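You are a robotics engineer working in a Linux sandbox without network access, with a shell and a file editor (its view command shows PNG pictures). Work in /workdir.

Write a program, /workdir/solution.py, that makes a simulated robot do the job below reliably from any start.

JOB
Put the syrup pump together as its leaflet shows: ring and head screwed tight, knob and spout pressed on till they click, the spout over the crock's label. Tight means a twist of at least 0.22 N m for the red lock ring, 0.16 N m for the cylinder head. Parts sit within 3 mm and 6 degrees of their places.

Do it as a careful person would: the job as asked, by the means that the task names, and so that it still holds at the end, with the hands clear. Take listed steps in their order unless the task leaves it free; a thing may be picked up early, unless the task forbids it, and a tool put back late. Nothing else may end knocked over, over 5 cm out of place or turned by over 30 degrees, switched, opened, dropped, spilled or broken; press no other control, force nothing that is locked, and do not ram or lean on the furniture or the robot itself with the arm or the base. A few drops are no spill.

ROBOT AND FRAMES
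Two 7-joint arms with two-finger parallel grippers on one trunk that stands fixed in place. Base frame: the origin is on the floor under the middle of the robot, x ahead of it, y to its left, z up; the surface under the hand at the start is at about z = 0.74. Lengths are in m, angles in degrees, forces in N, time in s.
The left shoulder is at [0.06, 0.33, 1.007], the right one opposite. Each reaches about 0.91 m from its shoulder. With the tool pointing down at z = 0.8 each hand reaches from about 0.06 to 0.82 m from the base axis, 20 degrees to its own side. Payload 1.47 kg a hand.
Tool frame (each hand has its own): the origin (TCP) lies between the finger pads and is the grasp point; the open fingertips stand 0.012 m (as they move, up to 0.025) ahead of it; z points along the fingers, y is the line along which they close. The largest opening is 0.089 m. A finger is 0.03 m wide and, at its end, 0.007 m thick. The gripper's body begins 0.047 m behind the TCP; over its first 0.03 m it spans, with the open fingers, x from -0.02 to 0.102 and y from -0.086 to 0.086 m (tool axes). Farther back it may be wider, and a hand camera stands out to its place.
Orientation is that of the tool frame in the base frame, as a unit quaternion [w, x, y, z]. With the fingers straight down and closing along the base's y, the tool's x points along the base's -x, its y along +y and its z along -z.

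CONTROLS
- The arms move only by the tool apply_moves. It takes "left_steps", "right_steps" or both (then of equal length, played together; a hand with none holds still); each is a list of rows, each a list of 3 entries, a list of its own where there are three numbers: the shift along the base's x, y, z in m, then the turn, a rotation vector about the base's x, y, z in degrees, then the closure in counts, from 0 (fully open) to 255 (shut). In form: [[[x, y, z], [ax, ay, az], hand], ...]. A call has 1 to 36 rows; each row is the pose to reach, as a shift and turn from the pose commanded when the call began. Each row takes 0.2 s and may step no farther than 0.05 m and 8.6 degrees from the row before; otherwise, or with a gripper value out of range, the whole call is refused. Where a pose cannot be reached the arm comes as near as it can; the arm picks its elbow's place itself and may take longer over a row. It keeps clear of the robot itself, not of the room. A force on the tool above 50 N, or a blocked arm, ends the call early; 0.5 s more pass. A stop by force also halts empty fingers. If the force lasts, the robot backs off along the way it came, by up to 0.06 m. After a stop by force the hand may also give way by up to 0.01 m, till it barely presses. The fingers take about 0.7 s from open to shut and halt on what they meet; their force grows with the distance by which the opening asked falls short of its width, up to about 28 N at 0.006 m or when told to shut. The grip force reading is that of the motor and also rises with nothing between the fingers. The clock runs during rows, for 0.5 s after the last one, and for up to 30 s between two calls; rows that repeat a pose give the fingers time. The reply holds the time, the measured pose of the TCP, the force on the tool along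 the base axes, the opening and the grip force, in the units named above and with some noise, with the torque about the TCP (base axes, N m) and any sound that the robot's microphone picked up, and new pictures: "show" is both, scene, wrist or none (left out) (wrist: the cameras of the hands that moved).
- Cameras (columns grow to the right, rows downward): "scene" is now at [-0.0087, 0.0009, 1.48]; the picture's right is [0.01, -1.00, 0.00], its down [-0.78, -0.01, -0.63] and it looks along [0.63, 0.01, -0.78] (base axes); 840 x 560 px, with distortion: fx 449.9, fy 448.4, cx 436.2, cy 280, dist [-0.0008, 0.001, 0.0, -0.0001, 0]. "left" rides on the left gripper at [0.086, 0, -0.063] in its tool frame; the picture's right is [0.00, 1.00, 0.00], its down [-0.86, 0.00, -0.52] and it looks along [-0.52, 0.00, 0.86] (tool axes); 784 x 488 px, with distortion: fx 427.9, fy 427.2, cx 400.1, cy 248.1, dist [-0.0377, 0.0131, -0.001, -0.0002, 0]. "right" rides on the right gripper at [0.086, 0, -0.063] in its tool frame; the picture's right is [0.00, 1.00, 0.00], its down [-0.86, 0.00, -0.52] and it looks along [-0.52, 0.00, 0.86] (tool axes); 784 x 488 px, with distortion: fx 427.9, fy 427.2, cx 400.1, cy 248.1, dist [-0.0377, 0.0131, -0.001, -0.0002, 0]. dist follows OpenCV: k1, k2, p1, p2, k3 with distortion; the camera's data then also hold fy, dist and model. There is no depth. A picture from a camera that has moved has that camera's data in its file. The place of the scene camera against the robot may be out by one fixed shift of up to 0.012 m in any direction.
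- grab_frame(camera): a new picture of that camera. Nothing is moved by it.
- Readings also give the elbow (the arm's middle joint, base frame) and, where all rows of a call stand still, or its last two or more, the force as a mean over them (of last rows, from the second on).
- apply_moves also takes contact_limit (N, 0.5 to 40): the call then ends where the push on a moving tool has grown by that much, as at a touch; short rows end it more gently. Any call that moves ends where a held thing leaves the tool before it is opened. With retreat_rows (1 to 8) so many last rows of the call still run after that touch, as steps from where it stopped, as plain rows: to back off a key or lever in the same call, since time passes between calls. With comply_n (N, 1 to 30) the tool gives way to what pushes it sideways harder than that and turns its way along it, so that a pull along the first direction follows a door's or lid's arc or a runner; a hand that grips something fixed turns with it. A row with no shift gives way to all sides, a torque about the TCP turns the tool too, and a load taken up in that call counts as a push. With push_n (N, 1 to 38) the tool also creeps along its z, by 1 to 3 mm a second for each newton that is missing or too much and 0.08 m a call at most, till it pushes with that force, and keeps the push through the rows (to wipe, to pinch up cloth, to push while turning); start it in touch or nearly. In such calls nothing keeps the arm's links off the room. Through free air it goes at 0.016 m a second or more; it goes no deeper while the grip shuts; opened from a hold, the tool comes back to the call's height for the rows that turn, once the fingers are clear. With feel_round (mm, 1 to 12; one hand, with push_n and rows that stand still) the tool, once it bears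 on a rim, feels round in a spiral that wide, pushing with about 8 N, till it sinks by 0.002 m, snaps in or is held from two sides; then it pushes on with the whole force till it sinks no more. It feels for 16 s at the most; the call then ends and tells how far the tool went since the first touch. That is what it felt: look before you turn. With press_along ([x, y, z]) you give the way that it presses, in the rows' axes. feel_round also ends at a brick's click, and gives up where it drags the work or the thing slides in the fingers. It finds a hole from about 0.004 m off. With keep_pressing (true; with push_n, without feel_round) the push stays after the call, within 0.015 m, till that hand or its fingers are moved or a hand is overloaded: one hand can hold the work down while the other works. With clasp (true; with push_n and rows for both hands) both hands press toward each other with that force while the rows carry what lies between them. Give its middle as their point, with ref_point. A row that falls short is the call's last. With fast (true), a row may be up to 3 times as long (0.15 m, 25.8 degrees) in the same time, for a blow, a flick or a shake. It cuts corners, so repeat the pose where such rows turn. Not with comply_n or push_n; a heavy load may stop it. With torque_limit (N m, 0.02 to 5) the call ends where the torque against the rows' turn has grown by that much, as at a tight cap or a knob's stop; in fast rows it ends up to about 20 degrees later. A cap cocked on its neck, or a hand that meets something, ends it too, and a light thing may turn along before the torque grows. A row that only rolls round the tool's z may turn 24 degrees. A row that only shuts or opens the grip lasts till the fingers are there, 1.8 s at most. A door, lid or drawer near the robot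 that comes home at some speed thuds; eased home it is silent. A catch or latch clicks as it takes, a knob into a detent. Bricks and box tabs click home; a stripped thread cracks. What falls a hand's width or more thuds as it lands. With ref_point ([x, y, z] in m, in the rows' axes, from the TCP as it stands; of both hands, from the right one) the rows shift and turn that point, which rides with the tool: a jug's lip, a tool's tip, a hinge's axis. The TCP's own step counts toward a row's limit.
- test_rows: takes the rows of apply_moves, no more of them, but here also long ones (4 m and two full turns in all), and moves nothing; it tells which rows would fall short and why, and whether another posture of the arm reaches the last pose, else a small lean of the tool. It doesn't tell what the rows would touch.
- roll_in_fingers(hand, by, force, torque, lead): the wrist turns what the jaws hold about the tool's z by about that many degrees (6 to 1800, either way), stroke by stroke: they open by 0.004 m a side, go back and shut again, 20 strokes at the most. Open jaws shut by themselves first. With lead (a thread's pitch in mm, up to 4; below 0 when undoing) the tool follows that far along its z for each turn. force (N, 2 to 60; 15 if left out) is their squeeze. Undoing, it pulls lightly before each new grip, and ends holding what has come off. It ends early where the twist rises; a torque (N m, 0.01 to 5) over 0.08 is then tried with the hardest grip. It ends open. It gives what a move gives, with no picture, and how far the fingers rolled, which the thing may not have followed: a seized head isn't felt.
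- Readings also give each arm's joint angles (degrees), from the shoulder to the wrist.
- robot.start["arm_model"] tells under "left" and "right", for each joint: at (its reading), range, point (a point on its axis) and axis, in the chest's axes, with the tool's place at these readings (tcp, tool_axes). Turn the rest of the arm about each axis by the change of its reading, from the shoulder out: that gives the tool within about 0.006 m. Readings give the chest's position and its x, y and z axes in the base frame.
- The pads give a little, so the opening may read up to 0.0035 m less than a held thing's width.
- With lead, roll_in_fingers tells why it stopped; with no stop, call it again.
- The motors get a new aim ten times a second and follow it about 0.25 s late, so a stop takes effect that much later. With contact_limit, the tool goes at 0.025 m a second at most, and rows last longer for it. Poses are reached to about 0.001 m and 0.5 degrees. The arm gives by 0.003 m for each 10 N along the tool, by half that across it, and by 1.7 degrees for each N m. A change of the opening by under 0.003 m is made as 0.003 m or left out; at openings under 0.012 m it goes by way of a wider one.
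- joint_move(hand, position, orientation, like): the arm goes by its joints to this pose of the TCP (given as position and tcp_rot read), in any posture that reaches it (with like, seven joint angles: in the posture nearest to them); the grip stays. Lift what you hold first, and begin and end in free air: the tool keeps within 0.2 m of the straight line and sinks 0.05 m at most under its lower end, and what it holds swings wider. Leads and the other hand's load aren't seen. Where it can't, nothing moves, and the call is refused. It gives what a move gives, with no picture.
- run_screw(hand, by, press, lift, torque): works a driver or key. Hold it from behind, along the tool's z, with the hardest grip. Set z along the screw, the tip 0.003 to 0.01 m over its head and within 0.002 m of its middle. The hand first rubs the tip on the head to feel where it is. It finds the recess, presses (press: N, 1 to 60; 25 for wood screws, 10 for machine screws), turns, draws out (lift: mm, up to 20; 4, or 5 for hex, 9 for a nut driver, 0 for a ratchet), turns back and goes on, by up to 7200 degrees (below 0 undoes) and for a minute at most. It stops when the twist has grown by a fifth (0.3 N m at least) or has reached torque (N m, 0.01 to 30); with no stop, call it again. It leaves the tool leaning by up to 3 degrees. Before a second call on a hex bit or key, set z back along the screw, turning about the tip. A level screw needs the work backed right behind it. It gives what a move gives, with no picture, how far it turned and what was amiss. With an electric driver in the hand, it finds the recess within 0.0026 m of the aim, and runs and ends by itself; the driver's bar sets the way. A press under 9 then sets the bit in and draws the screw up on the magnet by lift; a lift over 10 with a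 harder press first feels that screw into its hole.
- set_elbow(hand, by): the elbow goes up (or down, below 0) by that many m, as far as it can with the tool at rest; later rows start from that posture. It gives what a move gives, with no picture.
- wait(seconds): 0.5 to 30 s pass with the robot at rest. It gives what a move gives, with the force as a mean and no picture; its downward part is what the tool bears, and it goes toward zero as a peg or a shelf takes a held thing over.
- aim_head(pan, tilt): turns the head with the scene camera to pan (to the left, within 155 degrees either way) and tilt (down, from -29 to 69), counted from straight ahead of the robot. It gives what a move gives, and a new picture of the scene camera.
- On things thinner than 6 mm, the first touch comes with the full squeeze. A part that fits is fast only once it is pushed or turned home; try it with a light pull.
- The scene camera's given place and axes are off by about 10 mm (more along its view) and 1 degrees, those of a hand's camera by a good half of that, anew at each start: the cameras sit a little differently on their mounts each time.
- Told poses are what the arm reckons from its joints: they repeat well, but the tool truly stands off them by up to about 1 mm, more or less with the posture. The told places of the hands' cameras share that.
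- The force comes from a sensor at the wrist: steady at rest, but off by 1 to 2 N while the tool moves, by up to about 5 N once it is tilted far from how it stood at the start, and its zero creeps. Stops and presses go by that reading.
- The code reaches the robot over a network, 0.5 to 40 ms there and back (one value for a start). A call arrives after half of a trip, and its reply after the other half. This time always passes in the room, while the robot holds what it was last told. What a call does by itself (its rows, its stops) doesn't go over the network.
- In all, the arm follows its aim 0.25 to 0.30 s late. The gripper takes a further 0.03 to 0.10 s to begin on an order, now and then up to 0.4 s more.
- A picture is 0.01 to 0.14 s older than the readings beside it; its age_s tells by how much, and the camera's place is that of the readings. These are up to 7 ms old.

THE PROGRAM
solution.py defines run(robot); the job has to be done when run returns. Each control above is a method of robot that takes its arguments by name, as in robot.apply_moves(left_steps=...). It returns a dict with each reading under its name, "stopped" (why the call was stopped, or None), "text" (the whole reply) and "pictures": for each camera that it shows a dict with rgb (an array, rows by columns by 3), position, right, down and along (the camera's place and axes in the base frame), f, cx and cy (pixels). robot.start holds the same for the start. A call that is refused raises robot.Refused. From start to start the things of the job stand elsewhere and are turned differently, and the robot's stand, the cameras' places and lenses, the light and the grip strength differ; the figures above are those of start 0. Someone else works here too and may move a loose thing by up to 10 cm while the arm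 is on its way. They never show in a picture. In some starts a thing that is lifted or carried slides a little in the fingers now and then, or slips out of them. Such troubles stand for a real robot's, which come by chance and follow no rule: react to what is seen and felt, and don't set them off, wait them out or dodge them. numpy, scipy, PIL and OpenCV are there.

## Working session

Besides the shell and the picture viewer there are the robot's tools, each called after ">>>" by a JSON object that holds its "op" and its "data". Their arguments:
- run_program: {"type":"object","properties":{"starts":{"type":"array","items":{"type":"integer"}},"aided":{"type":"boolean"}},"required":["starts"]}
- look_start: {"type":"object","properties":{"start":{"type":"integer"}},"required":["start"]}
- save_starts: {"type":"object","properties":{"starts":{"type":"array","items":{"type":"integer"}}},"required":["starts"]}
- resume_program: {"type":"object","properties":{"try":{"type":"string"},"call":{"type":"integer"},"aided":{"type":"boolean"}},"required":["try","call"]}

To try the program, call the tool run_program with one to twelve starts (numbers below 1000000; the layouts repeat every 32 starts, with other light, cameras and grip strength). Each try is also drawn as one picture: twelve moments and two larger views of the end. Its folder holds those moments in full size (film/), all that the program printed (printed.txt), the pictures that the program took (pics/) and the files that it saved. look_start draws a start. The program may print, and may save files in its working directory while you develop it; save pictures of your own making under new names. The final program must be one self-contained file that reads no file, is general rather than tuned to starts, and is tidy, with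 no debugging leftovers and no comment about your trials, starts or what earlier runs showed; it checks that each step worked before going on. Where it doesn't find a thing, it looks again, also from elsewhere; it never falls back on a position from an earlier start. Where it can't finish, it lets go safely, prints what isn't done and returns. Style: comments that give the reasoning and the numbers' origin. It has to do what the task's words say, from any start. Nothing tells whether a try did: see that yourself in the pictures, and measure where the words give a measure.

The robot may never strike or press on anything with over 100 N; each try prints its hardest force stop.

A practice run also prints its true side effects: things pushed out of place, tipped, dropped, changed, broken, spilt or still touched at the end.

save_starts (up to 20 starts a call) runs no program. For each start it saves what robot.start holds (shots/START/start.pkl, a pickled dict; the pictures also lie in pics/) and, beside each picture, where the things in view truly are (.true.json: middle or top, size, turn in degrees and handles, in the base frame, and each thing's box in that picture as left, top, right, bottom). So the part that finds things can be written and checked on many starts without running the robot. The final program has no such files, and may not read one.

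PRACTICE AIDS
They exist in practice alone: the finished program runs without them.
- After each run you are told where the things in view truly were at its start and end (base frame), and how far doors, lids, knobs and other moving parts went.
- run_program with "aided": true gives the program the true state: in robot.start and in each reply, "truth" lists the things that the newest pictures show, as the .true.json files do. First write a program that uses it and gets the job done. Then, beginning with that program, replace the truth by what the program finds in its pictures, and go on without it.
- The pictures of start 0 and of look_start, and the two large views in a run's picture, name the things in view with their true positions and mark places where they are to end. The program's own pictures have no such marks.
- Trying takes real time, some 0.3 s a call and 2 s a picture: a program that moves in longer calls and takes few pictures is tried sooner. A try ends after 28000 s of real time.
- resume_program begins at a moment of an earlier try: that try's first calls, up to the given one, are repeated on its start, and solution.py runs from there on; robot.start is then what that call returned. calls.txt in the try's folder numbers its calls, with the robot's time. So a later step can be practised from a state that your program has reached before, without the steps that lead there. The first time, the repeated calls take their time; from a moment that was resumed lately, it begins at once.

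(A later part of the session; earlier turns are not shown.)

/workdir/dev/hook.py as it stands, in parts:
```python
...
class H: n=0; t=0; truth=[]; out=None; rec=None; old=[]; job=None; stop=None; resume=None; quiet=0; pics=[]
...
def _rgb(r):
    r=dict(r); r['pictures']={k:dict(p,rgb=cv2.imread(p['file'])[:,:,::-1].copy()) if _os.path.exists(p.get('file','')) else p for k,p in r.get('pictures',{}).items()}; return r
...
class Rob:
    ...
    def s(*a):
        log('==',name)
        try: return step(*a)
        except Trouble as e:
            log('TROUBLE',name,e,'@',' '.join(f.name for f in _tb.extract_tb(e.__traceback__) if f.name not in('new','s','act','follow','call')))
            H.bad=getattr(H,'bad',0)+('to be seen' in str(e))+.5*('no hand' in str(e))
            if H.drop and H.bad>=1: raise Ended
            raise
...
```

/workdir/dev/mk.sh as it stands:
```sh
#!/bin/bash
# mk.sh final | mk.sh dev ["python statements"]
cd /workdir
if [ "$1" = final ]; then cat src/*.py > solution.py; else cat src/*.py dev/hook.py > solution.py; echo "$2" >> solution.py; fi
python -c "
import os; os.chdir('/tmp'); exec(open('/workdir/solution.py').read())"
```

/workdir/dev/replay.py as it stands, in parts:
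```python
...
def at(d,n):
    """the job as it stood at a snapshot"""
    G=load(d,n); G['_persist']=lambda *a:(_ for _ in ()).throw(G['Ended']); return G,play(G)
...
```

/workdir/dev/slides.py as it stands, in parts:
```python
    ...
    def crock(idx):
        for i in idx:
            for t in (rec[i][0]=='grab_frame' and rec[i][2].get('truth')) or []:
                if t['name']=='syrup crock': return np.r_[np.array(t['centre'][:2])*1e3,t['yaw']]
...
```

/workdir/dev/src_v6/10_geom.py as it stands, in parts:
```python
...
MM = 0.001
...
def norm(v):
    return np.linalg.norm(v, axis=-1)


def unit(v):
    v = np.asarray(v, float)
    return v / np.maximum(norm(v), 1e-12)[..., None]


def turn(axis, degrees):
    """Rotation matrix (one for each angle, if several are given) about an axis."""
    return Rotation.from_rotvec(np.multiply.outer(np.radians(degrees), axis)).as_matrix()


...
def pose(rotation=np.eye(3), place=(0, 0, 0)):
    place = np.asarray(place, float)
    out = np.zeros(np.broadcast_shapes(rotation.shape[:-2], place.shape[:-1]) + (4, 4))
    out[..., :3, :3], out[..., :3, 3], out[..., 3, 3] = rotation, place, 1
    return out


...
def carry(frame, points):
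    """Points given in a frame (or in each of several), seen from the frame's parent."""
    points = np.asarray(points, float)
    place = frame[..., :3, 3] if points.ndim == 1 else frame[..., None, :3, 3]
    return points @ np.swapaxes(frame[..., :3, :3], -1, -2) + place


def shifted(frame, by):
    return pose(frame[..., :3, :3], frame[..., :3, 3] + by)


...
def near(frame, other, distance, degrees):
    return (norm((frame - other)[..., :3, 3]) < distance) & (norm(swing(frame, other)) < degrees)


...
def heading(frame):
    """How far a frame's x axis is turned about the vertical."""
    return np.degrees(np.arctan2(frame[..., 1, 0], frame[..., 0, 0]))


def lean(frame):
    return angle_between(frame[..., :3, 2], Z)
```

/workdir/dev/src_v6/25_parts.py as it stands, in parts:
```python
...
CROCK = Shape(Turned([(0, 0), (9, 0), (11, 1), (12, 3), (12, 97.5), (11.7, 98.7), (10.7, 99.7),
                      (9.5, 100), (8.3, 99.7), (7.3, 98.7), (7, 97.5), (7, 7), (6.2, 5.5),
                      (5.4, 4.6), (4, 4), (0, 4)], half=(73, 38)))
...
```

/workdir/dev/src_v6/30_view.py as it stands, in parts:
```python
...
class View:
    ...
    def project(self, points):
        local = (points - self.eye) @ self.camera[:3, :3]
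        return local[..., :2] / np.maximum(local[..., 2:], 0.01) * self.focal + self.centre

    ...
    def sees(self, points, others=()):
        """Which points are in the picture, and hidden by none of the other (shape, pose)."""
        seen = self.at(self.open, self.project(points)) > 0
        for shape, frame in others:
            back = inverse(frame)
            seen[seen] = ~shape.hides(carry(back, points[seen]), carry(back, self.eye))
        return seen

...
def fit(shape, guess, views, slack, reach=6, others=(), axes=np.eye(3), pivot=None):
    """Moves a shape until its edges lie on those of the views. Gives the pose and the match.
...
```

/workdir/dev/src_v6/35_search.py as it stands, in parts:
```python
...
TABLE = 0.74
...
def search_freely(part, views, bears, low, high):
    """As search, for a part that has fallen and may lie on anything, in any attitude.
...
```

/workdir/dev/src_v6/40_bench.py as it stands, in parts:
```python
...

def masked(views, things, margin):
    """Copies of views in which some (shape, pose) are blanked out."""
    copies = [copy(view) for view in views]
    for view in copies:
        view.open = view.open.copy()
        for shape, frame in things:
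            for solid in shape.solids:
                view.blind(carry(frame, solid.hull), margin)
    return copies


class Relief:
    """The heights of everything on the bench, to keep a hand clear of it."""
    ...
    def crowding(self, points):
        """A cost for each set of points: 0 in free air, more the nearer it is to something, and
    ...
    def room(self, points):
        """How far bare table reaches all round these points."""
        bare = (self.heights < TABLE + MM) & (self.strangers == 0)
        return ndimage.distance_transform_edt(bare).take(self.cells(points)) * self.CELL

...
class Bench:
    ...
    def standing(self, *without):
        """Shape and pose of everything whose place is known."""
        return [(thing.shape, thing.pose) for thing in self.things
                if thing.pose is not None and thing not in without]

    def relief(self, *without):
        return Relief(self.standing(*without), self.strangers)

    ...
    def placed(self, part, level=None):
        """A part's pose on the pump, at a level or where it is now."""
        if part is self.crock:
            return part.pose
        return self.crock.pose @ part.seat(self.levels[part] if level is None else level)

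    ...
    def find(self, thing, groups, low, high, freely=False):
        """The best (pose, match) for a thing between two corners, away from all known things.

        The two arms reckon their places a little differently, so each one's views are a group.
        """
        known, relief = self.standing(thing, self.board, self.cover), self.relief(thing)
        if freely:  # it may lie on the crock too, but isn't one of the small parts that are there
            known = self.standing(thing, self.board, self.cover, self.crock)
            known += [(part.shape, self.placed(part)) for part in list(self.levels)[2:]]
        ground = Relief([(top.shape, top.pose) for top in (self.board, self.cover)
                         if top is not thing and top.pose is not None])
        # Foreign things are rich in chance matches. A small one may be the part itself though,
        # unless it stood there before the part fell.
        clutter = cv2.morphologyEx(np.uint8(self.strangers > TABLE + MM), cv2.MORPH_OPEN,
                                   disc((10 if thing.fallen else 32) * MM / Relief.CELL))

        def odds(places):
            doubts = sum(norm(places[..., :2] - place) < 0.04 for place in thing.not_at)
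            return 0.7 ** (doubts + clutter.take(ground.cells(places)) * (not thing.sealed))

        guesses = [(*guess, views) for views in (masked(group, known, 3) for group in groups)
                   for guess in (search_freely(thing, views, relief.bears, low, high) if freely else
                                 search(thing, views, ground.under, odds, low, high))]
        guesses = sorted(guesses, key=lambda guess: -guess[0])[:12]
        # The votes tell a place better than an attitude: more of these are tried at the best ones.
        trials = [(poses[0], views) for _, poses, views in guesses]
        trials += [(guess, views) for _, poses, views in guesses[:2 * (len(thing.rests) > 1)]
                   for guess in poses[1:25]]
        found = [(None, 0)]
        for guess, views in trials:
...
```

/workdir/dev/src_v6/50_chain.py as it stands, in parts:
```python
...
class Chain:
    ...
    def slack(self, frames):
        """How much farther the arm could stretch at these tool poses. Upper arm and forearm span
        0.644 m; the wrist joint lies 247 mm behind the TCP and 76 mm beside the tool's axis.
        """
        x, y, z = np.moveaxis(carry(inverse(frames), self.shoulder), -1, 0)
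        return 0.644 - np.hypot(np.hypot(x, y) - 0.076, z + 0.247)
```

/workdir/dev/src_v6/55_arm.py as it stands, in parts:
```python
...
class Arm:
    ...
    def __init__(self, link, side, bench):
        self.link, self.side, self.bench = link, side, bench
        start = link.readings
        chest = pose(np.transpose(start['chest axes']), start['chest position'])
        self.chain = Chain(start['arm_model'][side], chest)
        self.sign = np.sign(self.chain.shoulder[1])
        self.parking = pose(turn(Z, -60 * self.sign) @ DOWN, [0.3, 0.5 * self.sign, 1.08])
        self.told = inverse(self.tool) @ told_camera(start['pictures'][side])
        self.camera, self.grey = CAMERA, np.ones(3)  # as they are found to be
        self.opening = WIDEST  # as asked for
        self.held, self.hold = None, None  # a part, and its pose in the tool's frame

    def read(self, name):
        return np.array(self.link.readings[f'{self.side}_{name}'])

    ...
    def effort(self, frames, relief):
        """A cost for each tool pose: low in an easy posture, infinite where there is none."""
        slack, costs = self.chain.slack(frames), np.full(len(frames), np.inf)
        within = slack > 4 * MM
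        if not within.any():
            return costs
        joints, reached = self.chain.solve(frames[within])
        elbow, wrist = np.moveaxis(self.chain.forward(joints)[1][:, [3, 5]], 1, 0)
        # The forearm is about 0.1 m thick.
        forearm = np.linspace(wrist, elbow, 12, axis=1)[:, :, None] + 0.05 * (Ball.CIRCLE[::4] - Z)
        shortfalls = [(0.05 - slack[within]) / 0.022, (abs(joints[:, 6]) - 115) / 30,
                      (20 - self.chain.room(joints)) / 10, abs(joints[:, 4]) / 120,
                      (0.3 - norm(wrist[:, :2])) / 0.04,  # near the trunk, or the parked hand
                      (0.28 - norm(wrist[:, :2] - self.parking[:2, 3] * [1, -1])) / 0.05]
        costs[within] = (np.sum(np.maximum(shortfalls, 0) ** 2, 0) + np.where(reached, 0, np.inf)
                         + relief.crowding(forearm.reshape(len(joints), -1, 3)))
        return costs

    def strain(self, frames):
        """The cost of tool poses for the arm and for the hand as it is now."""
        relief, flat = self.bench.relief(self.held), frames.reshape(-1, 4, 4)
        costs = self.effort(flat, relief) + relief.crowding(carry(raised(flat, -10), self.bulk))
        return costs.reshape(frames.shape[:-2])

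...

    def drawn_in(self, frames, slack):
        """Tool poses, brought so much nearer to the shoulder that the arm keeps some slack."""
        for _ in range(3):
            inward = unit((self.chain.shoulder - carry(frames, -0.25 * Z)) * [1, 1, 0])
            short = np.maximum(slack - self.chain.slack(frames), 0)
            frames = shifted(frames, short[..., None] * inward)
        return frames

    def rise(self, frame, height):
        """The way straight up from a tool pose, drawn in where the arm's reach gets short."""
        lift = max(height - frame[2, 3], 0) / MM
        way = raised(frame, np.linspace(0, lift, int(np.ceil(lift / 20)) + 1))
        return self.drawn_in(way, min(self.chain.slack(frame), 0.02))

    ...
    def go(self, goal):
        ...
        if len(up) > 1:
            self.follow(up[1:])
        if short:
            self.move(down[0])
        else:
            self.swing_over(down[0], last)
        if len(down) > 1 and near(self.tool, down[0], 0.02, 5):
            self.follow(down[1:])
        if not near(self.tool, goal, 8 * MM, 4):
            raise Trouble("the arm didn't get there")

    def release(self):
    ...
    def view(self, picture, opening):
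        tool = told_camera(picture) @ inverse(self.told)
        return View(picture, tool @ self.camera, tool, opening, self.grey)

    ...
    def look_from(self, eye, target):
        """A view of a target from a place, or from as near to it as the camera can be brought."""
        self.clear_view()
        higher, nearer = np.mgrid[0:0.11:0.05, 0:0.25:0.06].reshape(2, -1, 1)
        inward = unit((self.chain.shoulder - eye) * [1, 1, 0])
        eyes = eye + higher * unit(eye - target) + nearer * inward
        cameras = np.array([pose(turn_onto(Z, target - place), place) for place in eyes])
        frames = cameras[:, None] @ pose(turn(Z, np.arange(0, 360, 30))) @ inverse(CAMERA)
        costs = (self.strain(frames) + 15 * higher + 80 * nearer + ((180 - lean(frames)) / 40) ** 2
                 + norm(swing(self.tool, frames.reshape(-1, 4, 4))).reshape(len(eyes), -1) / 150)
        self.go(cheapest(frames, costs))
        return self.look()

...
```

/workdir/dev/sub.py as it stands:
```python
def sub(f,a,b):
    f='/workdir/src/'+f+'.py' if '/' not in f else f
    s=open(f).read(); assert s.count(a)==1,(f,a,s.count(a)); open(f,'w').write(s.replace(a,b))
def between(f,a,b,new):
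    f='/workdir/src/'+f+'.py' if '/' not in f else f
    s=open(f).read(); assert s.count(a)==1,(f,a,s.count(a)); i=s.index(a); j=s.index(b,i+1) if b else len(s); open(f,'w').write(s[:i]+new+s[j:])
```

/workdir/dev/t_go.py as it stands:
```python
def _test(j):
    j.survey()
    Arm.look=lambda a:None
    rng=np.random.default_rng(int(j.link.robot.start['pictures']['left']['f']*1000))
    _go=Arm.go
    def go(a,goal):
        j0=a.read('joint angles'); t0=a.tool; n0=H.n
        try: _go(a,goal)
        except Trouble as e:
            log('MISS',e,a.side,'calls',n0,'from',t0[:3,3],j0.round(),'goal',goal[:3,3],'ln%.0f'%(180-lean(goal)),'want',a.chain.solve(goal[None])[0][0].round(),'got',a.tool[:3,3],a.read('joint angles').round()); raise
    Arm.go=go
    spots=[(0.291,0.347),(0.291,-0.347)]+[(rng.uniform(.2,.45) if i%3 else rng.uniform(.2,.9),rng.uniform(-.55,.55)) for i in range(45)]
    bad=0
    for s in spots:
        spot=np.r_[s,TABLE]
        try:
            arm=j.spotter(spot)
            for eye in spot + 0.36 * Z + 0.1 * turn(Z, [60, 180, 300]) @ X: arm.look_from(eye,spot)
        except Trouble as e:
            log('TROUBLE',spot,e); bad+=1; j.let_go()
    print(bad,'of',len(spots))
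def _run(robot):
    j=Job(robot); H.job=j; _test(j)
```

```bash
cd /workdir; cat > /tmp/e.py <<'EOF'
exec(open('/workdir/dev/sub.py').read())
sub('50_chain','''        return 0.644 - np.hypot(np.hypot(x, y) - 0.076, z + 0.247)
''','''        return 0.644 - np.hypot(np.hypot(x, y) - 0.076, z + 0.247)

    def clearance(self, frames):
        """How much nearer these tool poses could come. The shoulder's housing takes up 0.15 m."""
        return norm(frames[..., :3, 3] - self.shoulder) - 0.15
''')
sub('55_arm','''        slack, costs = self.chain.slack(frames), np.full(len(frames), np.inf)
        within = slack > 4 * MM
''','''        slack, clearance = self.chain.slack(frames), self.chain.clearance(frames)
        within, costs = (slack > 4 * MM) & (clearance > 0.025), np.full(len(frames), np.inf)
''')
sub('55_arm','''        shortfalls = [(0.05 - slack[within]) / 0.022, (abs(joints[:, 6]) - 115) / 30,
                      (20 - self.chain.room(joints)) / 10, abs(joints[:, 4]) / 120,
''','''        shortfalls = [(0.05 - slack[within]) / 0.022, (0.07 - clearance[within]) / 0.02,
                      (20 - self.chain.room(joints)) / 10,
                      abs(joints[:, 4]) / 120, (abs(joints[:, 6]) - 115) / 30,
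''')
sub('55_arm','''                         + relief.crowding(forearm.reshape(len(joints), -1, 3)))
        return costs
''','''                         + relief.crowding(forearm.reshape(len(joints), -1, 3)))
        return costs + sum(8 * near(frames, goal, 0.04, 20) for goal in self.missed)
''')
sub('55_arm','''        self.held, self.hold = None, None  # a part, and its pose in the tool's frame
''','''        self.held, self.hold = None, None  # a part, and its pose in the tool's frame
        self.missed = []  # tool poses that it didn't get to
''')
between('55_arm','    def drawn_in(','    def rise(','''    def drawn_in(self, frames, slack):
        """Tool poses, brought so much nearer to the shoulder that the arm keeps some slack, but
        kept clear of its housing.
        """
        for _ in range(3):
            inward = unit((self.chain.shoulder - carry(frames, -0.25 * Z)) * [1, 1, 0])
            short = np.maximum(slack - self.chain.slack(frames), 0)[..., None]
            cramped = np.maximum(0.02 - self.chain.clearance(frames), 0)[..., None]
            frames = shifted(frames, short * inward + cramped * X)
        return frames

''')
sub('55_arm','''        if not near(self.tool, goal, 8 * MM, 4):
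            raise''','''        if not near(self.tool, goal, 8 * MM, 4):
            self.missed.append(goal)
            raise''')
sub('55_arm','''        higher, nearer = np.mgrid[0:0.11:0.05, 0:0.25:0.06].reshape(2, -1, 1)''','''        higher, nearer = np.mgrid[0:0.11:0.05, -0.06:0.25:0.06].reshape(2, -1, 1)''')
sub('55_arm','''        costs = (self.strain(frames) + 15 * higher + 80 * nearer + ((180 - lean(frames)) / 40) ** 2
''','''        costs = (self.strain(frames) + 15 * higher + 80 * abs(nearer)
                 + ((180 - lean(frames)) / 40) ** 2
''')
EOF
python /tmp/e.py; sed -i 's/for i in range(45)/for i in range(70)/' dev/t_go.py; dev/mk.sh dev "$(cat dev/t_go.py)"
```

```text
(no output)
```

>>> {"op": "run_program", "data": {"starts": [204,200], "aided": true}}

```text
start 204: the program ran to its end; ended at 1081 s after 424 calls; force stops 0; side effects: none; picture: runs/047_start204/film.png
truly, at the start (base frame, m): syrup crock middle [0.424, 0.056, 0.79], turned -90.0 degrees; pump body middle [0.43, 0.202, 0.804], turned -88.0 degrees; crock cover middle [0.459, 0.328, 0.748], turned -95.0 degrees; large valve ball middle [0.273, 0.137, 0.749], turned 62.0 degrees; small valve ball middle [0.468, -0.111, 0.754], turned 143.0 degrees; pump spring middle [0.564, 0.16, 0.775], turned -15.0 degrees; plunger middle [0.476, -0.274, 0.774], turned 174.0 degrees; portion collar middle [0.319, -0.214, 0.754], turned 91.0 degrees; portion collar middle [0.248, -0.048, 0.752], turned -36.0 degrees; red lock ring middle [0.285, 0.206, 0.746], turned -90.0 degrees; cylinder head middle [0.291, 0.347, 0.748], turned 7.0 degrees; pump knob middle [0.584, 0.03, 0.753], turned 83.0 degrees; pump spout middle [0.686, -0.184, 0.752], turned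 163.0 degrees; drying board middle [0.388, -0.12, 0.754], turned -91.0 degrees; syrup pump leaflet middle [0.745, 0.112, 0.873], turned -89.0 degrees; black roller middle [0.475, -0.306, 0.765], turned -90.0 degrees
truly, at the end (base frame, m): syrup crock middle [0.424, 0.056, 0.79], turned -90.0 degrees; pump body middle [0.43, 0.202, 0.804], turned -88.0 degrees; crock cover middle [0.459, 0.328, 0.748], turned -95.0 degrees; large valve ball middle [0.273, 0.137, 0.749], turned 62.0 degrees; small valve ball middle [0.468, -0.111, 0.754], turned 143.0 degrees; pump spring middle [0.564, 0.16, 0.775], turned -15.0 degrees; plunger middle [0.476, -0.274, 0.774], turned 174.0 degrees; portion collar middle [0.319, -0.214, 0.754], turned 91.0 degrees; portion collar middle [0.248, -0.048, 0.752], turned -36.0 degrees; red lock ring middle [0.285, 0.206, 0.746], turned -90.0 degrees; cylinder head middle [0.291, 0.347, 0.748], turned 7.0 degrees; pump knob middle [0.584, 0.03, 0.753], turned 83.0 degrees; pump spout middle [0.686, -0.184, 0.752], turned 163.0 degrees; brass thumb nut middle [0.28, -0.542, 0.748], turned -90.0 degrees; brass thumb nut middle [0.28, -0.604, 0.748], turned -90.0 degrees; crumb pan middle [0.3, -0.4, 0.749], turned -90.0 degrees
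0 of 72

start 200: the program ran to its end; ended at 1004 s after 352 calls; force stops 0; side effects: none; picture: runs/047_start200/film.png
truly, at the start (base frame, m): syrup crock middle [0.659, 0.147, 0.79], turned -88.0 degrees; pump body middle [0.696, 0.303, 0.804], turned -90.0 degrees; crock cover middle [0.684, 0.459, 0.748], turned -103.0 degrees; large valve ball middle [0.512, 0.213, 0.749], turned 165.0 degrees; small valve ball middle [0.788, 0.189, 0.746], turned 123.0 degrees; pump spring middle [0.764, -0.162, 0.772], turned -30.0 degrees; plunger middle [0.785, 0.138, 0.787], turned -171.0 degrees; portion collar middle [0.496, -0.155, 0.746], turned 24.0 degrees; portion collar middle [0.488, -0.094, 0.746], turned -74.0 degrees; red lock ring middle [0.537, 0.324, 0.746], turned -154.0 degrees; cylinder head middle [0.527, 0.439, 0.748], turned -52.0 degrees; pump knob middle [0.494, 0.011, 0.753], turned 14.0 degrees; pump spout middle [0.641, -0.095, 0.775], turned -90.0 degrees; drying board middle [0.665, -0.03, 0.754], turned -90.0 degrees; crumb pan middle [0.55, -0.3, 0.749], turned -90.0 degrees; black roller middle [0.725, -0.206, 0.765], turned -90.0 degrees
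truly, at the end (base frame, m): syrup crock middle [0.659, 0.147, 0.79], turned -88.0 degrees; pump body middle [0.696, 0.303, 0.804], turned -90.0 degrees; crock cover middle [0.684, 0.459, 0.748], turned -103.0 degrees; large valve ball middle [0.512, 0.213, 0.749], turned 165.0 degrees; pump spring middle [0.764, -0.162, 0.772], turned -30.0 degrees; plunger middle [0.785, 0.138, 0.787], turned -171.0 degrees; portion collar middle [0.496, -0.155, 0.746], turned 24.0 degrees; portion collar middle [0.488, -0.094, 0.746], turned -74.0 degrees; red lock ring middle [0.537, 0.324, 0.746], turned -154.0 degrees; cylinder head middle [0.527, 0.439, 0.748], turned -52.0 degrees; pump knob middle [0.494, 0.011, 0.753], turned 14.0 degrees; pump spout middle [0.641, -0.095, 0.775], turned -90.0 degrees; brass thumb nut middle [0.53, -0.504, 0.748], turned -90.0 degrees; green nozzle cap middle [0.53, -0.566, 0.75], turned -90.0 degrees; brass thumb nut middle [0.53, -0.442, 0.748], turned -90.0 degrees; batter nozzle middle [0.53, -0.635, 0.769], turned -90.0 degrees
0 of 72
```

```bash
cd /workdir; for s in 204 200; do grep -v "find\|fit\|camera" runs/047_start$s/log.txt | cut -c1-330 | head -40; done
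```

```text
424 1081s/81 END memory 384
352 1004s/103 END memory 380
```

```bash
cd /workdir; cat src/30_view.py; cat dev/replay.py; grep -n "DROP\|TROUBLE\|find collar\|==" runs/044_start158/log.txt | tail -32 | cut -c1-170; ls runs/044_start158/*.pkl
```

```text
# ---------------------------------------------------------------------------------------------
# Pictures, and fitting shapes to their edges
# ---------------------------------------------------------------------------------------------

BEARINGS = 8  # directions into which edges are sorted


def told_camera(picture):
    axes = np.transpose([picture['right'], picture['down'], picture['along']])
    return pose(Rotation.from_matrix(axes).as_matrix(), picture['position'])


def sample(image, pixels):
    return cv2.remap(image, pixels.astype(np.float32), None, cv2.INTER_CUBIC)


def disc(radius):
    return cv2.getStructuringElement(cv2.MORPH_ELLIPSE, (2 * int(radius) + 1,) * 2)


class View:
    """A picture, freed of distortion, with the pose of its camera."""

    def __init__(self, picture, camera, tool=None, opening=None, grey=(1, 1, 1)):
        self.focal = np.array([picture['f'], picture['fy']])
        self.centre = np.array([picture['cx'], picture['cy']])
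        lens = np.vstack([np.c_[np.diag(self.focal), self.centre], Z])
        self.rgb = cv2.undistort(picture['rgb'], lens, np.asarray(picture['dist'], float))
        self.camera, self.eye, self.tool, self.grey = camera, camera[:3, 3], tool, np.float32(grey)
        self.open = np.pad(np.ones(np.array(self.rgb.shape[:2]) - 10, np.uint8), 5)
        if tool is not None:
            for box in finger_boxes(opening):
                self.blind(carry(tool, box_corners(box)), 3)

    def from_tool(self):
        """The same view in the frame of the tool, where a held thing stands still."""
        view = copy(self)
        view.camera = inverse(self.tool) @ self.camera
        view.eye = view.camera[:3, 3]
        return view

    def blind(self, points, margin):
        """Leaves out the part of the picture that these points span, and some pixels round it."""
        hull = cv2.convexHull(self.project(points).astype(np.int32))
        cv2.fillConvexPoly(self.open, hull, 0)
        cv2.polylines(self.open, [hull], True, 0, 2 * margin)

    def project(self, points):
        local = (points - self.eye) @ self.camera[:3, :3]
        return local[..., :2] / np.maximum(local[..., 2:], 0.01) * self.focal + self.centre

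    def scale(self, points):
        """Pixels for each metre across the view, at these points."""
        return self.focal[0] / np.maximum((points - self.eye) @ self.camera[:3, 2], 0.01)

    def at(self, image, pixels):
        """The values of an image of this view at the nearest pixels."""
        index = np.clip(pixels + 0.5, 0, np.array(self.open.shape[::-1]) - 1).astype(int)
        return image[index[..., 1], index[..., 0]]

    def sees(self, points, others=()):
        """Which points are in the picture, and hidden by none of the other (shape, pose)."""
        seen = self.at(self.open, self.project(points)) > 0
        for shape, frame in others:
            back = inverse(frame)
            seen[seen] = ~shape.hides(carry(back, points[seen]), carry(back, self.eye))
        return seen

    def across(self, points, directions):
        """The normals, in the picture, of edges that run in these directions."""
        along = self.project(points + directions * 1e-4) - self.project(points)
        return unit(along)[:, ::-1] * [1, -1]

    def outline(self, shape, frame, others=()):
        """The visible edges of a shape: points, normals in the picture and lengths in pixels."""
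        rows = shape.edges(carry(inverse(frame), self.eye))
        rows = rows[self.sees(carry(frame, rows[:, :3]), others)]
        points, directions = carry(frame, rows[:, :3]), rows[:, 3:6] @ frame[:3, :3].T
        ends = self.project(points + directions * rows[:, 6:])
        return points, self.across(points, directions), norm(ends - self.project(points))

    def rates(self, points, normals, about):
        """Pixels that edges move for a turn (degrees) about a point and for a shift (mm)."""
        slope = np.sum(normals * (self.project(points) - self.centre) / self.focal, 1)
        shift = np.c_[normals, -slope] @ self.camera[:3, :3].T * self.scale(points)[:, None]
        return np.c_[np.radians(np.cross(points - about, shift)), shift * MM]

    @cached_property
    def gradient(self):
        """Change per pixel of each colour, to the right and downward.

        The square root evens out the contrast between dark and bright parts of the picture.
        """
        image = np.sqrt(cv2.GaussianBlur(self.rgb.astype(np.float32), (0, 0), 0.7) + 8) * 23
        return [cv2.Scharr(image, -1, *order) / 32 for order in ((1, 0), (0, 1))]

    @cached_property
    def grain(self):
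        """The gradient that noise alone gives; most of any picture is plain surface."""
        return np.quantile(norm(self.gradient[0][::4, ::4]), 0.4) + 0.2

    @cached_property
    def hsv(self):
        """Hue, saturation and brightness, with the camera's colour cast taken out."""
        even = cv2.GaussianBlur(self.rgb, (0, 0), 1) * (self.grey.min() / self.grey)
        return cv2.cvtColor(even.astype(np.uint8), cv2.COLOR_RGB2HSV)

    def coloured(self, colour):
        """Which pixels have a colour."""
        (first, last), saturation, brightness = colour
        table = np.median(self.hsv[::8, ::8, 2])
        low, high = np.c_[[0, 180], np.multiply(saturation, 255), np.multiply(brightness, table)]
        hues = np.uint8((2 * np.arange(256) - first) % 360 <= last - first)
        return cv2.inRange(self.hsv, low, high) & cv2.LUT(self.hsv[..., 0], hues)

    @cached_property
    def bearings(self):
        """For each bearing of an edge, how clearly (0 to 100) one runs there; at half size."""
        right, down = self.gradient
        xx, xy, yy = (np.einsum('ijk,ijk->ij', a, b)
                      for a, b in ((right, right), (right, down), (down, down)))
        angles = np.linspace(0, np.pi, BEARINGS, endpoint=False, dtype=np.float32)
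        across = np.sqrt([abs(xx * c * c + xy * 2 * c * s + yy * s * s)
                          for c, s in zip(np.cos(angles), np.sin(angles))])
        clear = np.maximum(across - 1.5 * np.roll(across, BEARINGS // 2, 0) - 1.5 * self.grain, 0)
        clear = (100 * clear / (clear + 3)).astype(np.uint8)
        return np.array([cv2.dilate(edges, disc(1))[::2, ::2] for edges in clear])

    def crossings(self, points, normals, radius, signs=0):
        """The edges that each normal crosses within a radius, in half-pixel steps along it.

        Gives their exact offsets and how clear they are (0 to 1; 0 where there is none). With
        a sign, only an edge counts that gets brighter that way along the normal.
        """
        offsets = np.arange(-np.ceil(radius) - 0.5, np.ceil(radius) + 0.6, 0.5)
        pixels = self.project(points)[:, None] + offsets[:, None] * normals[:, None]
        right, down = (sample(part, pixels) for part in self.gradient)
        nx, ny = normals.T[..., None, None]
        across = right * nx + down * ny
        strength = norm(across)
        clear = np.maximum(strength - 1.5 * norm(right * ny - down * nx) - 1.5 * self.grain, 0)
        clear *= across.sum(-1) * np.reshape(signs, (-1, 1)) >= 0
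        before, here, after = strength[:, :-2], strength[:, 1:-1], strength[:, 2:]
        peak = (here > before) & (here >= after)
        finer = (before - after) / np.minimum(before - 2 * here + after, -1e-6) / 4
        return offsets[1:-1] + finer * peak, (clear / (clear + 5))[:, 1:-1] * peak

    def edges_near(self, points, normals, radius, signs=0):
        """Offset (pixels) and clearness of the likeliest edge along each normal."""
        offsets, clear = self.crossings(points, normals, radius, signs)
        best = np.arange(len(points)), np.argmax(clear * np.exp(-(offsets / radius) ** 2), 1)
        return offsets[best], clear[best]


def best_step(rates, weights, offsets, clear, stiffness, moved, starts):
    """The change of a pose that brings most of its edges onto crossings, and what it scores.

    Rims and chamfers give parallel edges on which a fit can stick, so it is run from many starts
    at once. They are spread so that they move the edges about as far as crossings are known.
    """
    count, width = clear.shape
    nearest = ndimage.distance_transform_edt(clear < 0.1, sampling=(width, 1),
                                             return_distances=False, return_indices=True)
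    own = nearest[0] == np.arange(count)[:, None]
    offsets, clear = offsets[tuple(nearest)], clear[tuple(nearest)] * own
    squares = (rates[:, :, None] * rates[:, None]).reshape(count, -1)
    mean_square = (weights @ squares).reshape(6, 6) / weights.sum()
    spread = np.linalg.inv(np.diag(stiffness) + mean_square / (width / 12) ** 2)
    steps = np.random.default_rng(0).normal(size=(starts, 6)) @ np.linalg.cholesky(spread).T
    steps[0] = 0
    for tolerance in np.geomspace(max(width / 12, 1), 0.8, 8):
        moves = steps @ rates.T
        at = np.arange(count), np.clip(2 * moves + width / 2, 0, width - 1).astype(int)
        misses = (offsets[at] - moves) ** 2 + tolerance ** 2
        fits = weights * clear[at] * tolerance ** 2 / misses
        scores = fits.sum(1) - (moved + steps) ** 2 @ stiffness
        square = ((fits / misses) @ squares).reshape(-1, 6, 6) + np.diag(stiffness)
        pull = (fits / misses * offsets[at]) @ rates - stiffness * moved
        steps = np.linalg.solve(square, pull[..., None])[..., 0]
    best = np.argmax(scores)
    return steps[best], fits[best].sum()


def fit(shape, guess, views, slack, reach=6, others=(), axes=np.eye(3), pivot=None):
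    """Moves a shape until its edges lie on those of the views. Gives the pose and the match.

    slack is the expected error of the guess about (degrees) and along (mm) the given axes, at
    the pivot; reach is how far (mm) edges are looked for. The match is the share of the outline
    that lies on a clear edge.
    """
    frame, moved, match = guess, np.zeros(6), 0
    stiffness = 1 / np.square(slack, dtype=float)
    for distance, starts in ((reach, 60), (reach / 2, 30), (0.7, 1)):
        about = carry(frame, shape.middle if pivot is None else pivot)
        outlines = [(view, *view.outline(shape, frame, others)) for view in views]
        outlines = [outline for outline in outlines if len(outline[1])]
        if not outlines:
            return guess, 0
        radius = np.clip(max(o[0].scale(about) for o in outlines) * distance * MM, 3, 40)
        # Errors along an edge go together: some 8 pixels of it count as one measurement.
        rows = [(view.rates(points, normals, about) @ np.kron(np.eye(2), axes), lengths / 8,
                 *view.crossings(points, normals, radius))
                for view, points, normals, lengths in outlines]
        rates, weights, offsets, clear = map(np.concatenate, zip(*rows))
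        step, found = best_step(rates, weights, offsets, clear, stiffness, moved, starts)
        moved += step
        frame = shifted(turned(frame, turn(axes @ step[:3], 1), about), axes @ step[3:] * MM)
        match = found / (weights.sum() + 4)
    return frame, match


# The straight edges that outline a finger for its own camera, in mm from the middle of the
# pad's end (x, y outward, z): two ends, and the side on which the background lies.
FINGER_EDGES = np.array([[[15.85, 7.0, -15.0], [15.85, 7.0, -5.0], [1, 1, 0]],
                         [[-14.75, 0.15, -21.0], [-14.75, 0.15, -6.0], [-1, -1, 0]],
                         [[-10.0, 0.2, -1.05], [10.0, 0.2, -1.05], [0, -1, 1]],
                         [[15.3, 2.2, -1.7], [15.3, 6.0, -1.7], [1, 0, 1]],
                         [[7.75, 14.0, -33.0], [7.75, 14.0, -20.0], [1, 1, 0]]]) * MM


def camera_in_tool(shots):
    """Where a hand's camera truly sits, from (picture, opening) of its own black fingers.

    Gives that pose and the share of the fingers' edges that were found where it puts them.
    """
    count = 12
    line = np.linspace(FINGER_EDGES[:, 0], FINGER_EDGES[:, 1], count, axis=1).reshape(-1, 3)
    directions = np.repeat(unit(FINGER_EDGES[:, 1] - FINGER_EDGES[:, 0]), count, 0)
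    outside = np.repeat(FINGER_EDGES[:, 2], count, 0)

    def finger_edges(camera):
        for picture, opening in shots:
            view = View(picture, camera)
            for side in np.array([[1, 1, 1], [1, -1, 1]]):
                points = (line + [0, opening / 2, fingertip(opening)]) * side
                normals = view.across(points, directions * side)
                away = view.project(points + outside * side) - view.project(points)
                yield view, points, normals * np.sign(np.sum(normals * away, 1))[:, None]

    # The camera may be 15 mm off: first try all shifts for dark inside and bright outside.
    shifts = np.mgrid[-18:18:25j, -18:18:25j, -18:18:25j].reshape(3, -1).T * MM
    contrast = 0
    for view, points, normals in finger_edges(CAMERA):
        light = np.log(cv2.GaussianBlur(view.rgb.max(2), (0, 0), 1.5) + 10.0)
        pixels = view.project(points[::2] - shifts[:, None])
        step = view.at(light, pixels + 5 * normals[::2]) - view.at(light, pixels - 5 * normals[::2])
        contrast = contrast + np.tanh(2 * step).sum(1)
    camera = shifted(CAMERA, shifts[np.argmax(contrast)])
    for radius in (7, 5, 4, 3, 2, 2):
        rows = [np.c_[view.rates(points, normals, camera[:3, 3]),
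                      np.transpose(view.edges_near(points, normals, radius, 1))][view.sees(points)]
                for view, points, normals in finger_edges(camera)]
        rates, offsets, clear = np.split(np.vstack(rows), [6, 7], 1)
        weights = clear ** 2 / np.hypot(0.25 * radius, offsets)
        step = -np.linalg.lstsq(rates * weights, offsets * weights, rcond=None)[0][:, 0]
        camera = shifted(turned(camera, turn(step[:3], 1), camera[:3, 3]), step[3:] * MM)
    return camera, np.mean((clear > 0.3) & (abs(offsets) < 0.7))


"""replay.py NNN_startS [call of a snapshot] [own]: re-runs a recorded try offline with the present src"""
import sys,glob,pickle,os
def load(d,n=0,own=False):
    d='/workdir/runs/'+d; G={'__name__':'__main__'}
    for f in ([d+'/solution.py'] if own else sorted(glob.glob('/workdir/src/*.py'))+['/workdir/dev/hook.py']): exec(compile(open(f).read(),f,'exec'),G)
    H=G['H']; H.old=G['_records'](d); H.out=sys.stdout; H.stop=None
    if n: H.state=pickle.load(open(d+'/snap%d.pkl'%n,'rb'))
    return G
def play(G):
    class R:
        class Refused(Exception): pass
        def __getattr__(s,k): raise G['Ended']
    G['H'].rob=G['Rob'](R())
    try: G['_run'](G['H'].rob)
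    except G['Ended']: pass
    return G['H'].job
def at(d,n):
    """the job as it stood at a snapshot"""
    G=load(d,n); G['_persist']=lambda *a:(_ for _ in ()).throw(G['Ended']); return G,play(G)
if __name__=='__main__': play(load(sys.argv[1],int(sys.argv[2]) if len(sys.argv)>2 else 0,len(sys.argv)>3))
174:336 541s/88 == spring
194:382 620s/104 == plunger
217:425 682s/109 == cylinder head
276:540 896s/145 == collar
288:562 940s/148 DROP collar [0.6094, 0.1082, 1.0056]
290:563 943s/148 TROUBLE collar it slipped out of the fingers @ assemble put_on aim go move
292:578 963s/151 == collar
300:590 978s/152 == collar
308:604 1001s/154 DROP collar [0.6045, 0.0247, 0.9598]
310:605 1004s/154 TROUBLE collar it slipped out of the fingers @ assemble put_on aim look_closely go move
312:622 1024s/162 == collar
313:633 1047s/164   find collar m0.10 [0.802 0.093 0.753] hd26.8 ln29.8 err[197.   40.1  -0.3] true hd90 ln90
314:633 1047s/172   find collar m0.18 [0.575 0.047 0.852] hd87.7 ln66.6 err[-35.  -61.4 -34.5] true hd-14 ln0
315:644 1071s/174   find collar m0.14 [0.808 0.086 0.753] hd116.0 ln82.6 err[202.7  33.4  -0. ] true hd90 ln90
316:644 1071s/183   find collar m0.17 [0.567 0.047 0.851] hd87.2 ln67.3 err[-43.  -60.7 -35.1] true hd-14 ln0
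317:655 1094s/185   find collar m0.14 [0.789 0.088 0.754] hd34.5 ln83.7 err[184.   35.4   0.5] true hd90 ln90
318:655 1094s/197   find collar m0.15 [0.79  0.09  0.751] hd38.7 ln77.4 err[185.1  36.6  -2.4] true hd90 ln90
319:666 1123s/198   find collar m0.00 none
320:666 1123s/208   find collar m0.17 [0.469 0.111 0.845] hd-0.0 ln72.2 err[-141.2    2.6  -41.2] true hd-14 ln0
321:678 1151s/209   find collar m0.00 none
322:678 1151s/220   find collar m0.04 [ 0.451 -0.414  0.859] hd-179.7 ln52.5 err[-147.6 -339.3   20.3] true hd104 ln0
323:692 1178s/221   find collar m0.00 none
324:692 1178s/230   find collar m0.09 [0.617 0.51  0.763] hd63.6 ln59.0 err[   6.5  401.8 -123. ] true hd-14 ln0
325:705 1205s/232   find collar m0.02 [ 1.05  -0.449  0.753] hd61.3 ln87.2 err[ 449.6 -373.6   -1.1] true hd104 ln0
326:705 1205s/241   find collar m0.07 [ 0.834 -0.449  0.872] hd-173.7 ln83.6 err[ 234.7 -373.9   33.3] true hd104 ln0
327:720 1239s/243   find collar m0.04 [0.617 0.526 0.753] hd-118.0 ln86.7 err[   6.6  418.4 -133.1] true hd-14 ln0
328:720 1239s/252   find collar m0.18 [0.863 0.215 0.912] hd-162.1 ln67.2 err[253.4 106.5  26.4] true hd-14 ln0
329:736 1272s/253   find collar m0.00 none
330:736 1272s/261   find collar m0.00 none
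331:750 1297s/262   find collar m0.00 none
332:750 1297s/269   find collar m0.00 none
333:750 1297s/269 TROUBLE collar the collar isn't to be seen @ assemble take recover
runs/044_start158/rec.pkl
runs/044_start158/snap101.pkl
runs/044_start158/snap159.pkl
runs/044_start158/snap261.pkl
runs/044_start158/snap299.pkl
runs/044_start158/snap336.pkl
runs/044_start158/snap382.pkl
runs/044_start158/snap425.pkl
runs/044_start158/snap50.pkl
runs/044_start158/snap540.pkl
runs/044_start158/snap55.pkl
runs/044_start158/snap590.pkl
```

```bash
cd /workdir; export OMP_NUM_THREADS=1 OPENBLAS_NUM_THREADS=1; cat > dev/t158.py <<'EOF'
import sys; sys.path.insert(0,'dev')
from replay import *
G,j=at('044_start158',590); globals().update({k:v for k,v in G.items() if k!='__name__'})
recs=[r for r in H.old if not isinstance(r[2],str)]
views=[]
for n in range(606,656):
    k,kw,r=recs[n]
    if k=='grab_frame':
        a=j.arms[kw['camera']=='right']; r=_rgb(r)
        views.append(a.view(r['pictures'][a.side],r[a.side+'_width'])); print(len(views)-1,n,a.side,views[-1].eye)
        T=[t for t in r.get('truth',[]) if t['name']=='portion collar']
        print('    ',[(t['centre'],t['yaw'],t['tilt']) for t in T])
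b=j.bench; p=b.parts[9]; p.pose=None; p.fallen=True
print(b.crock.pose)
true=pose(turn(Z,heading(b.crock.pose))@turn(X,90),[.605,.053,.753])@pose(place=-p.shape.middle)
for i,v in enumerate(views):
    f,m=fit(p.shape,true,[v],[2]*6,3,[(b.crock.shape,b.crock.pose)])
    pts=carry(true,p.shape.sparse); s=v.sees(pts,[(p.shape,true),(b.crock.shape,b.crock.pose)])
    hsv=v.at(v.hsv,v.project(pts[s])).astype(float)*[2,1/255,1/np.median(v.hsv[::8,::8,2])]
    print(i,'%.2f'%m,s.sum(),np.percentile(hsv,[20,50,80],axis=0).T.round(2).tolist() if s.any() else '')
EOF
python dev/t158.py
```

```text
Traceback (most recent call last):
  File "/workdir/dev/t158.py", line 10, in <module>
    views.append(a.view(r['pictures'][a.side],r[a.side+'_width'])); print(len(views)-1,n,a.side,views[-1].eye)
                                              ~^^^^^^^^^^^^^^^^^
KeyError: 'left_width'
```

```bash
cd /workdir; export OMP_NUM_THREADS=1 OPENBLAS_NUM_THREADS=1; sed -i "s/r\[a.side+'_width'\]/recs[n-1][2][a.side+'_width']/" dev/t158.py; python dev/t158.py
```

```text
0 612 left [0.616 0.204 1.1  ]
     [([0.61, 0.108, 0.886], 76.0, 0), ([0.605, 0.053, 0.753], 180.0, 90)]
1 617 left [0.477 0.103 1.103]
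     [([0.61, 0.108, 0.886], 76.0, 0), ([0.605, 0.053, 0.753], 180.0, 90)]
2 622 left [0.628 0.022 1.099]
     [([0.61, 0.108, 0.886], 76.0, 0), ([0.605, 0.053, 0.753], 180.0, 90)]
3 625 left [0.651 0.12  1.1  ]
     [([0.61, 0.108, 0.886], 76.0, 0), ([0.605, 0.053, 0.753], 180.0, 90)]
4 630 left [0.512 0.02  1.103]
     [([0.61, 0.108, 0.886], 76.0, 0), ([0.605, 0.053, 0.753], 180.0, 90)]
5 633 left [ 0.663 -0.058  1.1  ]
     [([0.61, 0.108, 0.886], 76.0, 0), ([0.605, 0.053, 0.753], 180.0, 90)]
6 636 left [0.626 0.125 1.1  ]
     [([0.61, 0.108, 0.886], 76.0, 0), ([0.605, 0.053, 0.753], 180.0, 90)]
7 641 left [0.486 0.026 1.104]
     [([0.61, 0.108, 0.886], 76.0, 0), ([0.605, 0.053, 0.753], 180.0, 90)]
8 644 left [ 0.64  -0.054  1.1  ]
     [([0.61, 0.108, 0.886], 76.0, 0), ([0.605, 0.053, 0.753], 180.0, 90)]
9 647 left [0.809 0.153 1.146]
     [([0.61, 0.108, 0.886], 76.0, 0), ([0.605, 0.053, 0.753], 180.0, 90)]
10 650 left [0.715 0.038 1.103]
     [([0.61, 0.108, 0.886], 76.0, 0), ([0.605, 0.053, 0.753], 180.0, 90)]
11 655 left [ 0.808 -0.021  1.103]
     [([0.61, 0.108, 0.886], 76.0, 0), ([0.605, 0.053, 0.753], 180.0, 90)]
[[-0.999 -0.036  0.     0.57 ]
 [ 0.036 -0.999  0.     0.109]
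 [ 0.     0.     1.     0.74 ]
 [ 0.     0.     0.     1.   ]]
590 0s/1     fit <module> m0.00 [0. 0. 0.] [0. 0. 0.]
0 0.00 0 
590 0s/1     fit <module> m0.00 [0. 0. 0.] [0. 0. 0.]
1 0.00 0 
590 0s/1     fit <module> m0.32 [ 0.7 -0.   0.1] [-0.5 -0.3  0. ]
2 0.32 90 [[20.0, 20.0, 22.0], [0.57, 0.66, 0.79], [0.5, 0.59, 0.66]]
590 0s/1     fit <module> m0.00 [0. 0. 0.] [0. 0. 0.]
3 0.00 0 
590 0s/1     fit <module> m0.29 [ 0.3 -0.   0.2] [-0.5 -0.1 -0.2]
4 0.29 89 [[20.0, 22.0, 22.0], [0.52, 0.69, 0.82], [0.47, 0.57, 0.63]]
590 0s/2     fit <module> m0.42 [-0.3  0.   0.5] [-0.7 -0.3  0.2]
5 0.42 93 [[22.0, 24.0, 24.0], [0.69, 0.83, 0.89], [0.47, 0.56, 0.67]]
590 0s/2     fit <module> m0.00 [0. 0. 0.] [0. 0. 0.]
6 0.00 0 
590 0s/2     fit <module> m0.35 [ 1.1 -0.   0.3] [-0.6 -0.  -0.3]
7 0.35 88 [[20.0, 20.0, 22.0], [0.45, 0.62, 0.83], [0.47, 0.55, 0.65]]
590 0s/2     fit <module> m0.44 [-0.6  0.   0.6] [-0.5 -0.1  0.2]
8 0.44 90 [[22.0, 22.0, 24.0], [0.73, 0.82, 0.9], [0.44, 0.55, 0.66]]
590 0s/2     fit <module> m0.00 [0. 0. 0.] [0. 0. 0.]
9 0.00 0 
590 0s/2     fit <module> m0.02 [-0.  0. -0.] [-0.4  0.   0.1]
10 0.02 5 [[17.6, 18.0, 20.0], [0.33, 0.4, 0.43], [0.31, 0.31, 0.33]]
590 0s/2     fit <module> m0.04 [ 0. -0.  0.] [-0.4  0.   0.2]
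11 0.04 8 [[18.0, 19.0, 20.0], [0.56, 0.58, 0.6], [0.22, 0.26, 0.32]]
```

```bash
cd /workdir; export OMP_NUM_THREADS=1 OPENBLAS_NUM_THREADS=1; cat > /tmp/e.py <<'EOF'
exec(open('/workdir/dev/sub.py').read())
sub('30_view','''        self.open = np.pad(np.ones(np.array(self.rgb.shape[:2]) - 10, np.uint8), 5)
''','''        self.open = np.pad(np.ones(np.array(self.rgb.shape[:2]) - 10, np.uint8), 5)
        self.screens = []  # (shape, pose) that are known to hide what is behind them
''')
sub('30_view','''        for shape, frame in others:
            back''','''        for shape, frame in [*others, *self.screens]:
            back''')
between('40_bench','def masked(','        for shape, frame in things:','''def masked(views, things, margin, screens=()):
    """Copies of views in which some (shape, pose) are blanked out, and others hide what is behind
    them only.
    """
    copies = [copy(view) for view in views]
    for view in copies:
        view.open, view.screens = view.open.copy(), screens
''')
between('40_bench','        known, relief = self.standing(thing, self.board','        ground = Relief(','''        known, relief = self.standing(thing, self.board, self.cover), self.relief(thing)
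        screens = []
        if freely:  # it may lie at or on the crock too, but isn't one of the small parts there
            known = self.standing(thing, self.board, self.cover, self.crock)
            known += [(part.shape, self.placed(part)) for part in list(self.levels)[2:]]
            screens = [(CROCK, self.crock.pose)]
''')
sub('40_bench','''        guesses = [(*guess, views) for views in (masked(group, known, 3) for group in groups)
''','''        groups = [masked(group, known, 3, screens) for group in groups]
        guesses = [(*guess, views) for views in groups
''')
EOF
python /tmp/e.py; cat >> dev/t158.py <<'EOF'
for g,spot in ((views[3:6],np.array([.6045,.0247,TABLE])),(views[6:9],np.array([.58,.03,TABLE]))):
    b.find(p,[g],spot-.15,spot+.15,True)
    print([ (v,carry(q[0],p.shape.middle).round(3).tolist()) for v,q in search_freely(p,g,b.relief(p).bears,spot-.15,spot+.15)])
EOF
python dev/t158.py | tail -4
```

```text
590 0s/2     fit <module> m0.02 [-0.  0. -0.] [-0.4  0.   0.1]
10 0.02 5 [[17.6, 18.0, 20.0], [0.33, 0.4, 0.43], [0.31, 0.31, 0.33]]
590 0s/2     fit <module> m0.04 [ 0. -0.  0.] [-0.4  0.   0.2]
11 0.04 8 [[18.0, 19.0, 20.0], [0.56, 0.58, 0.6], [0.22, 0.26, 0.32]]Traceback (most recent call last):
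  File "/workdir/dev/t158.py", line 22, in <module>
    b.find(p,[g],spot-.15,spot+.15,True)
    ~~~~~~^^^^^^^^^^^^^^^^^^^^^^^^^^^^^^
  File "/workdir/dev/hook.py", line 83, in new
    r=old(*a,**k)
  File "/workdir/src/40_bench.py", line 393, in find
    views = sorted(views, key=lambda view: norm(view.eye - middle) - view.sees(middle))[:3]
            ~~~~~~^^^^^^^^^^^^^^^^^^^^^^^^^^^^^^^^^^^^^^^^^^^^^^^^^^^^^^^^^^^^^^^^^^^^^
  File "/workdir/src/40_bench.py", line 393, in <lambda>
    views = sorted(views, key=lambda view: norm(view.eye - middle) - view.sees(middle))[:3]
                                                                     ~~~~~~~~~^^^^^^^^
  File "/workdir/src/30_view.py", line 67, in sees
    seen[seen] = ~shape.hides(carry(back, points[seen]), carry(back, self.eye))
    ~~~~^^^^^^
TypeError: 'numpy.bool' object does not support item assignment
```

```bash
cd /workdir; export OMP_NUM_THREADS=1 OPENBLAS_NUM_THREADS=1; python - <<'EOF'
exec(open('/workdir/dev/sub.py').read())
sub('30_view','''        seen = self.at(self.open, self.project(points)) > 0
''','''        seen = np.array(self.at(self.open, self.project(points)), bool)
''')
EOF
python dev/t158.py | tail -4
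```

```text
590 0s/10   find collar m0.16 [0.577 0.048 0.846] hd89.8 ln68.7 err[-33.3 -59.9 -39.5] true hd-14 ln0
[(np.int64(1107), [0.583, 0.049, 0.841]), (np.int64(1091), [0.576, 0.046, 0.85]), (np.int64(1031), [0.577, 0.047, 0.847]), (np.int64(731), [0.516, 0.052, 0.843]), (np.int64(717), [0.597, 0.048, 0.845]), (np.int64(703), [0.579, 0.05, 0.837]), (np.int64(689), [0.526, 0.049, 0.849]), (np.int64(661), [0.56, 0.051, 0.839]), (np.int64(601), [0.556, 0.048, 0.848]), (np.int64(574), [0.517, 0.053, 0.838])]
590 0s/26   find collar m0.15 [0.57  0.049 0.845] hd88.3 ln71.3 err[-39.9 -58.9 -41.4] true hd-14 ln0
[(np.int64(1147), [0.575, 0.05, 0.84]), (np.int64(1134), [0.572, 0.048, 0.848]), (np.int64(1084), [0.572, 0.05, 0.842]), (np.int64(748), [0.554, 0.049, 0.845]), (np.int64(631), [0.524, 0.05, 0.846]), (np.int64(577), [0.514, 0.051, 0.84]), (np.int64(570), [0.547, 0.048, 0.85]), (np.int64(511), [0.542, 0.05, 0.843]), (np.int64(470), [0.523, 0.05, 0.845]), (np.int64(423), [0.514, 0.05, 0.847])]
```

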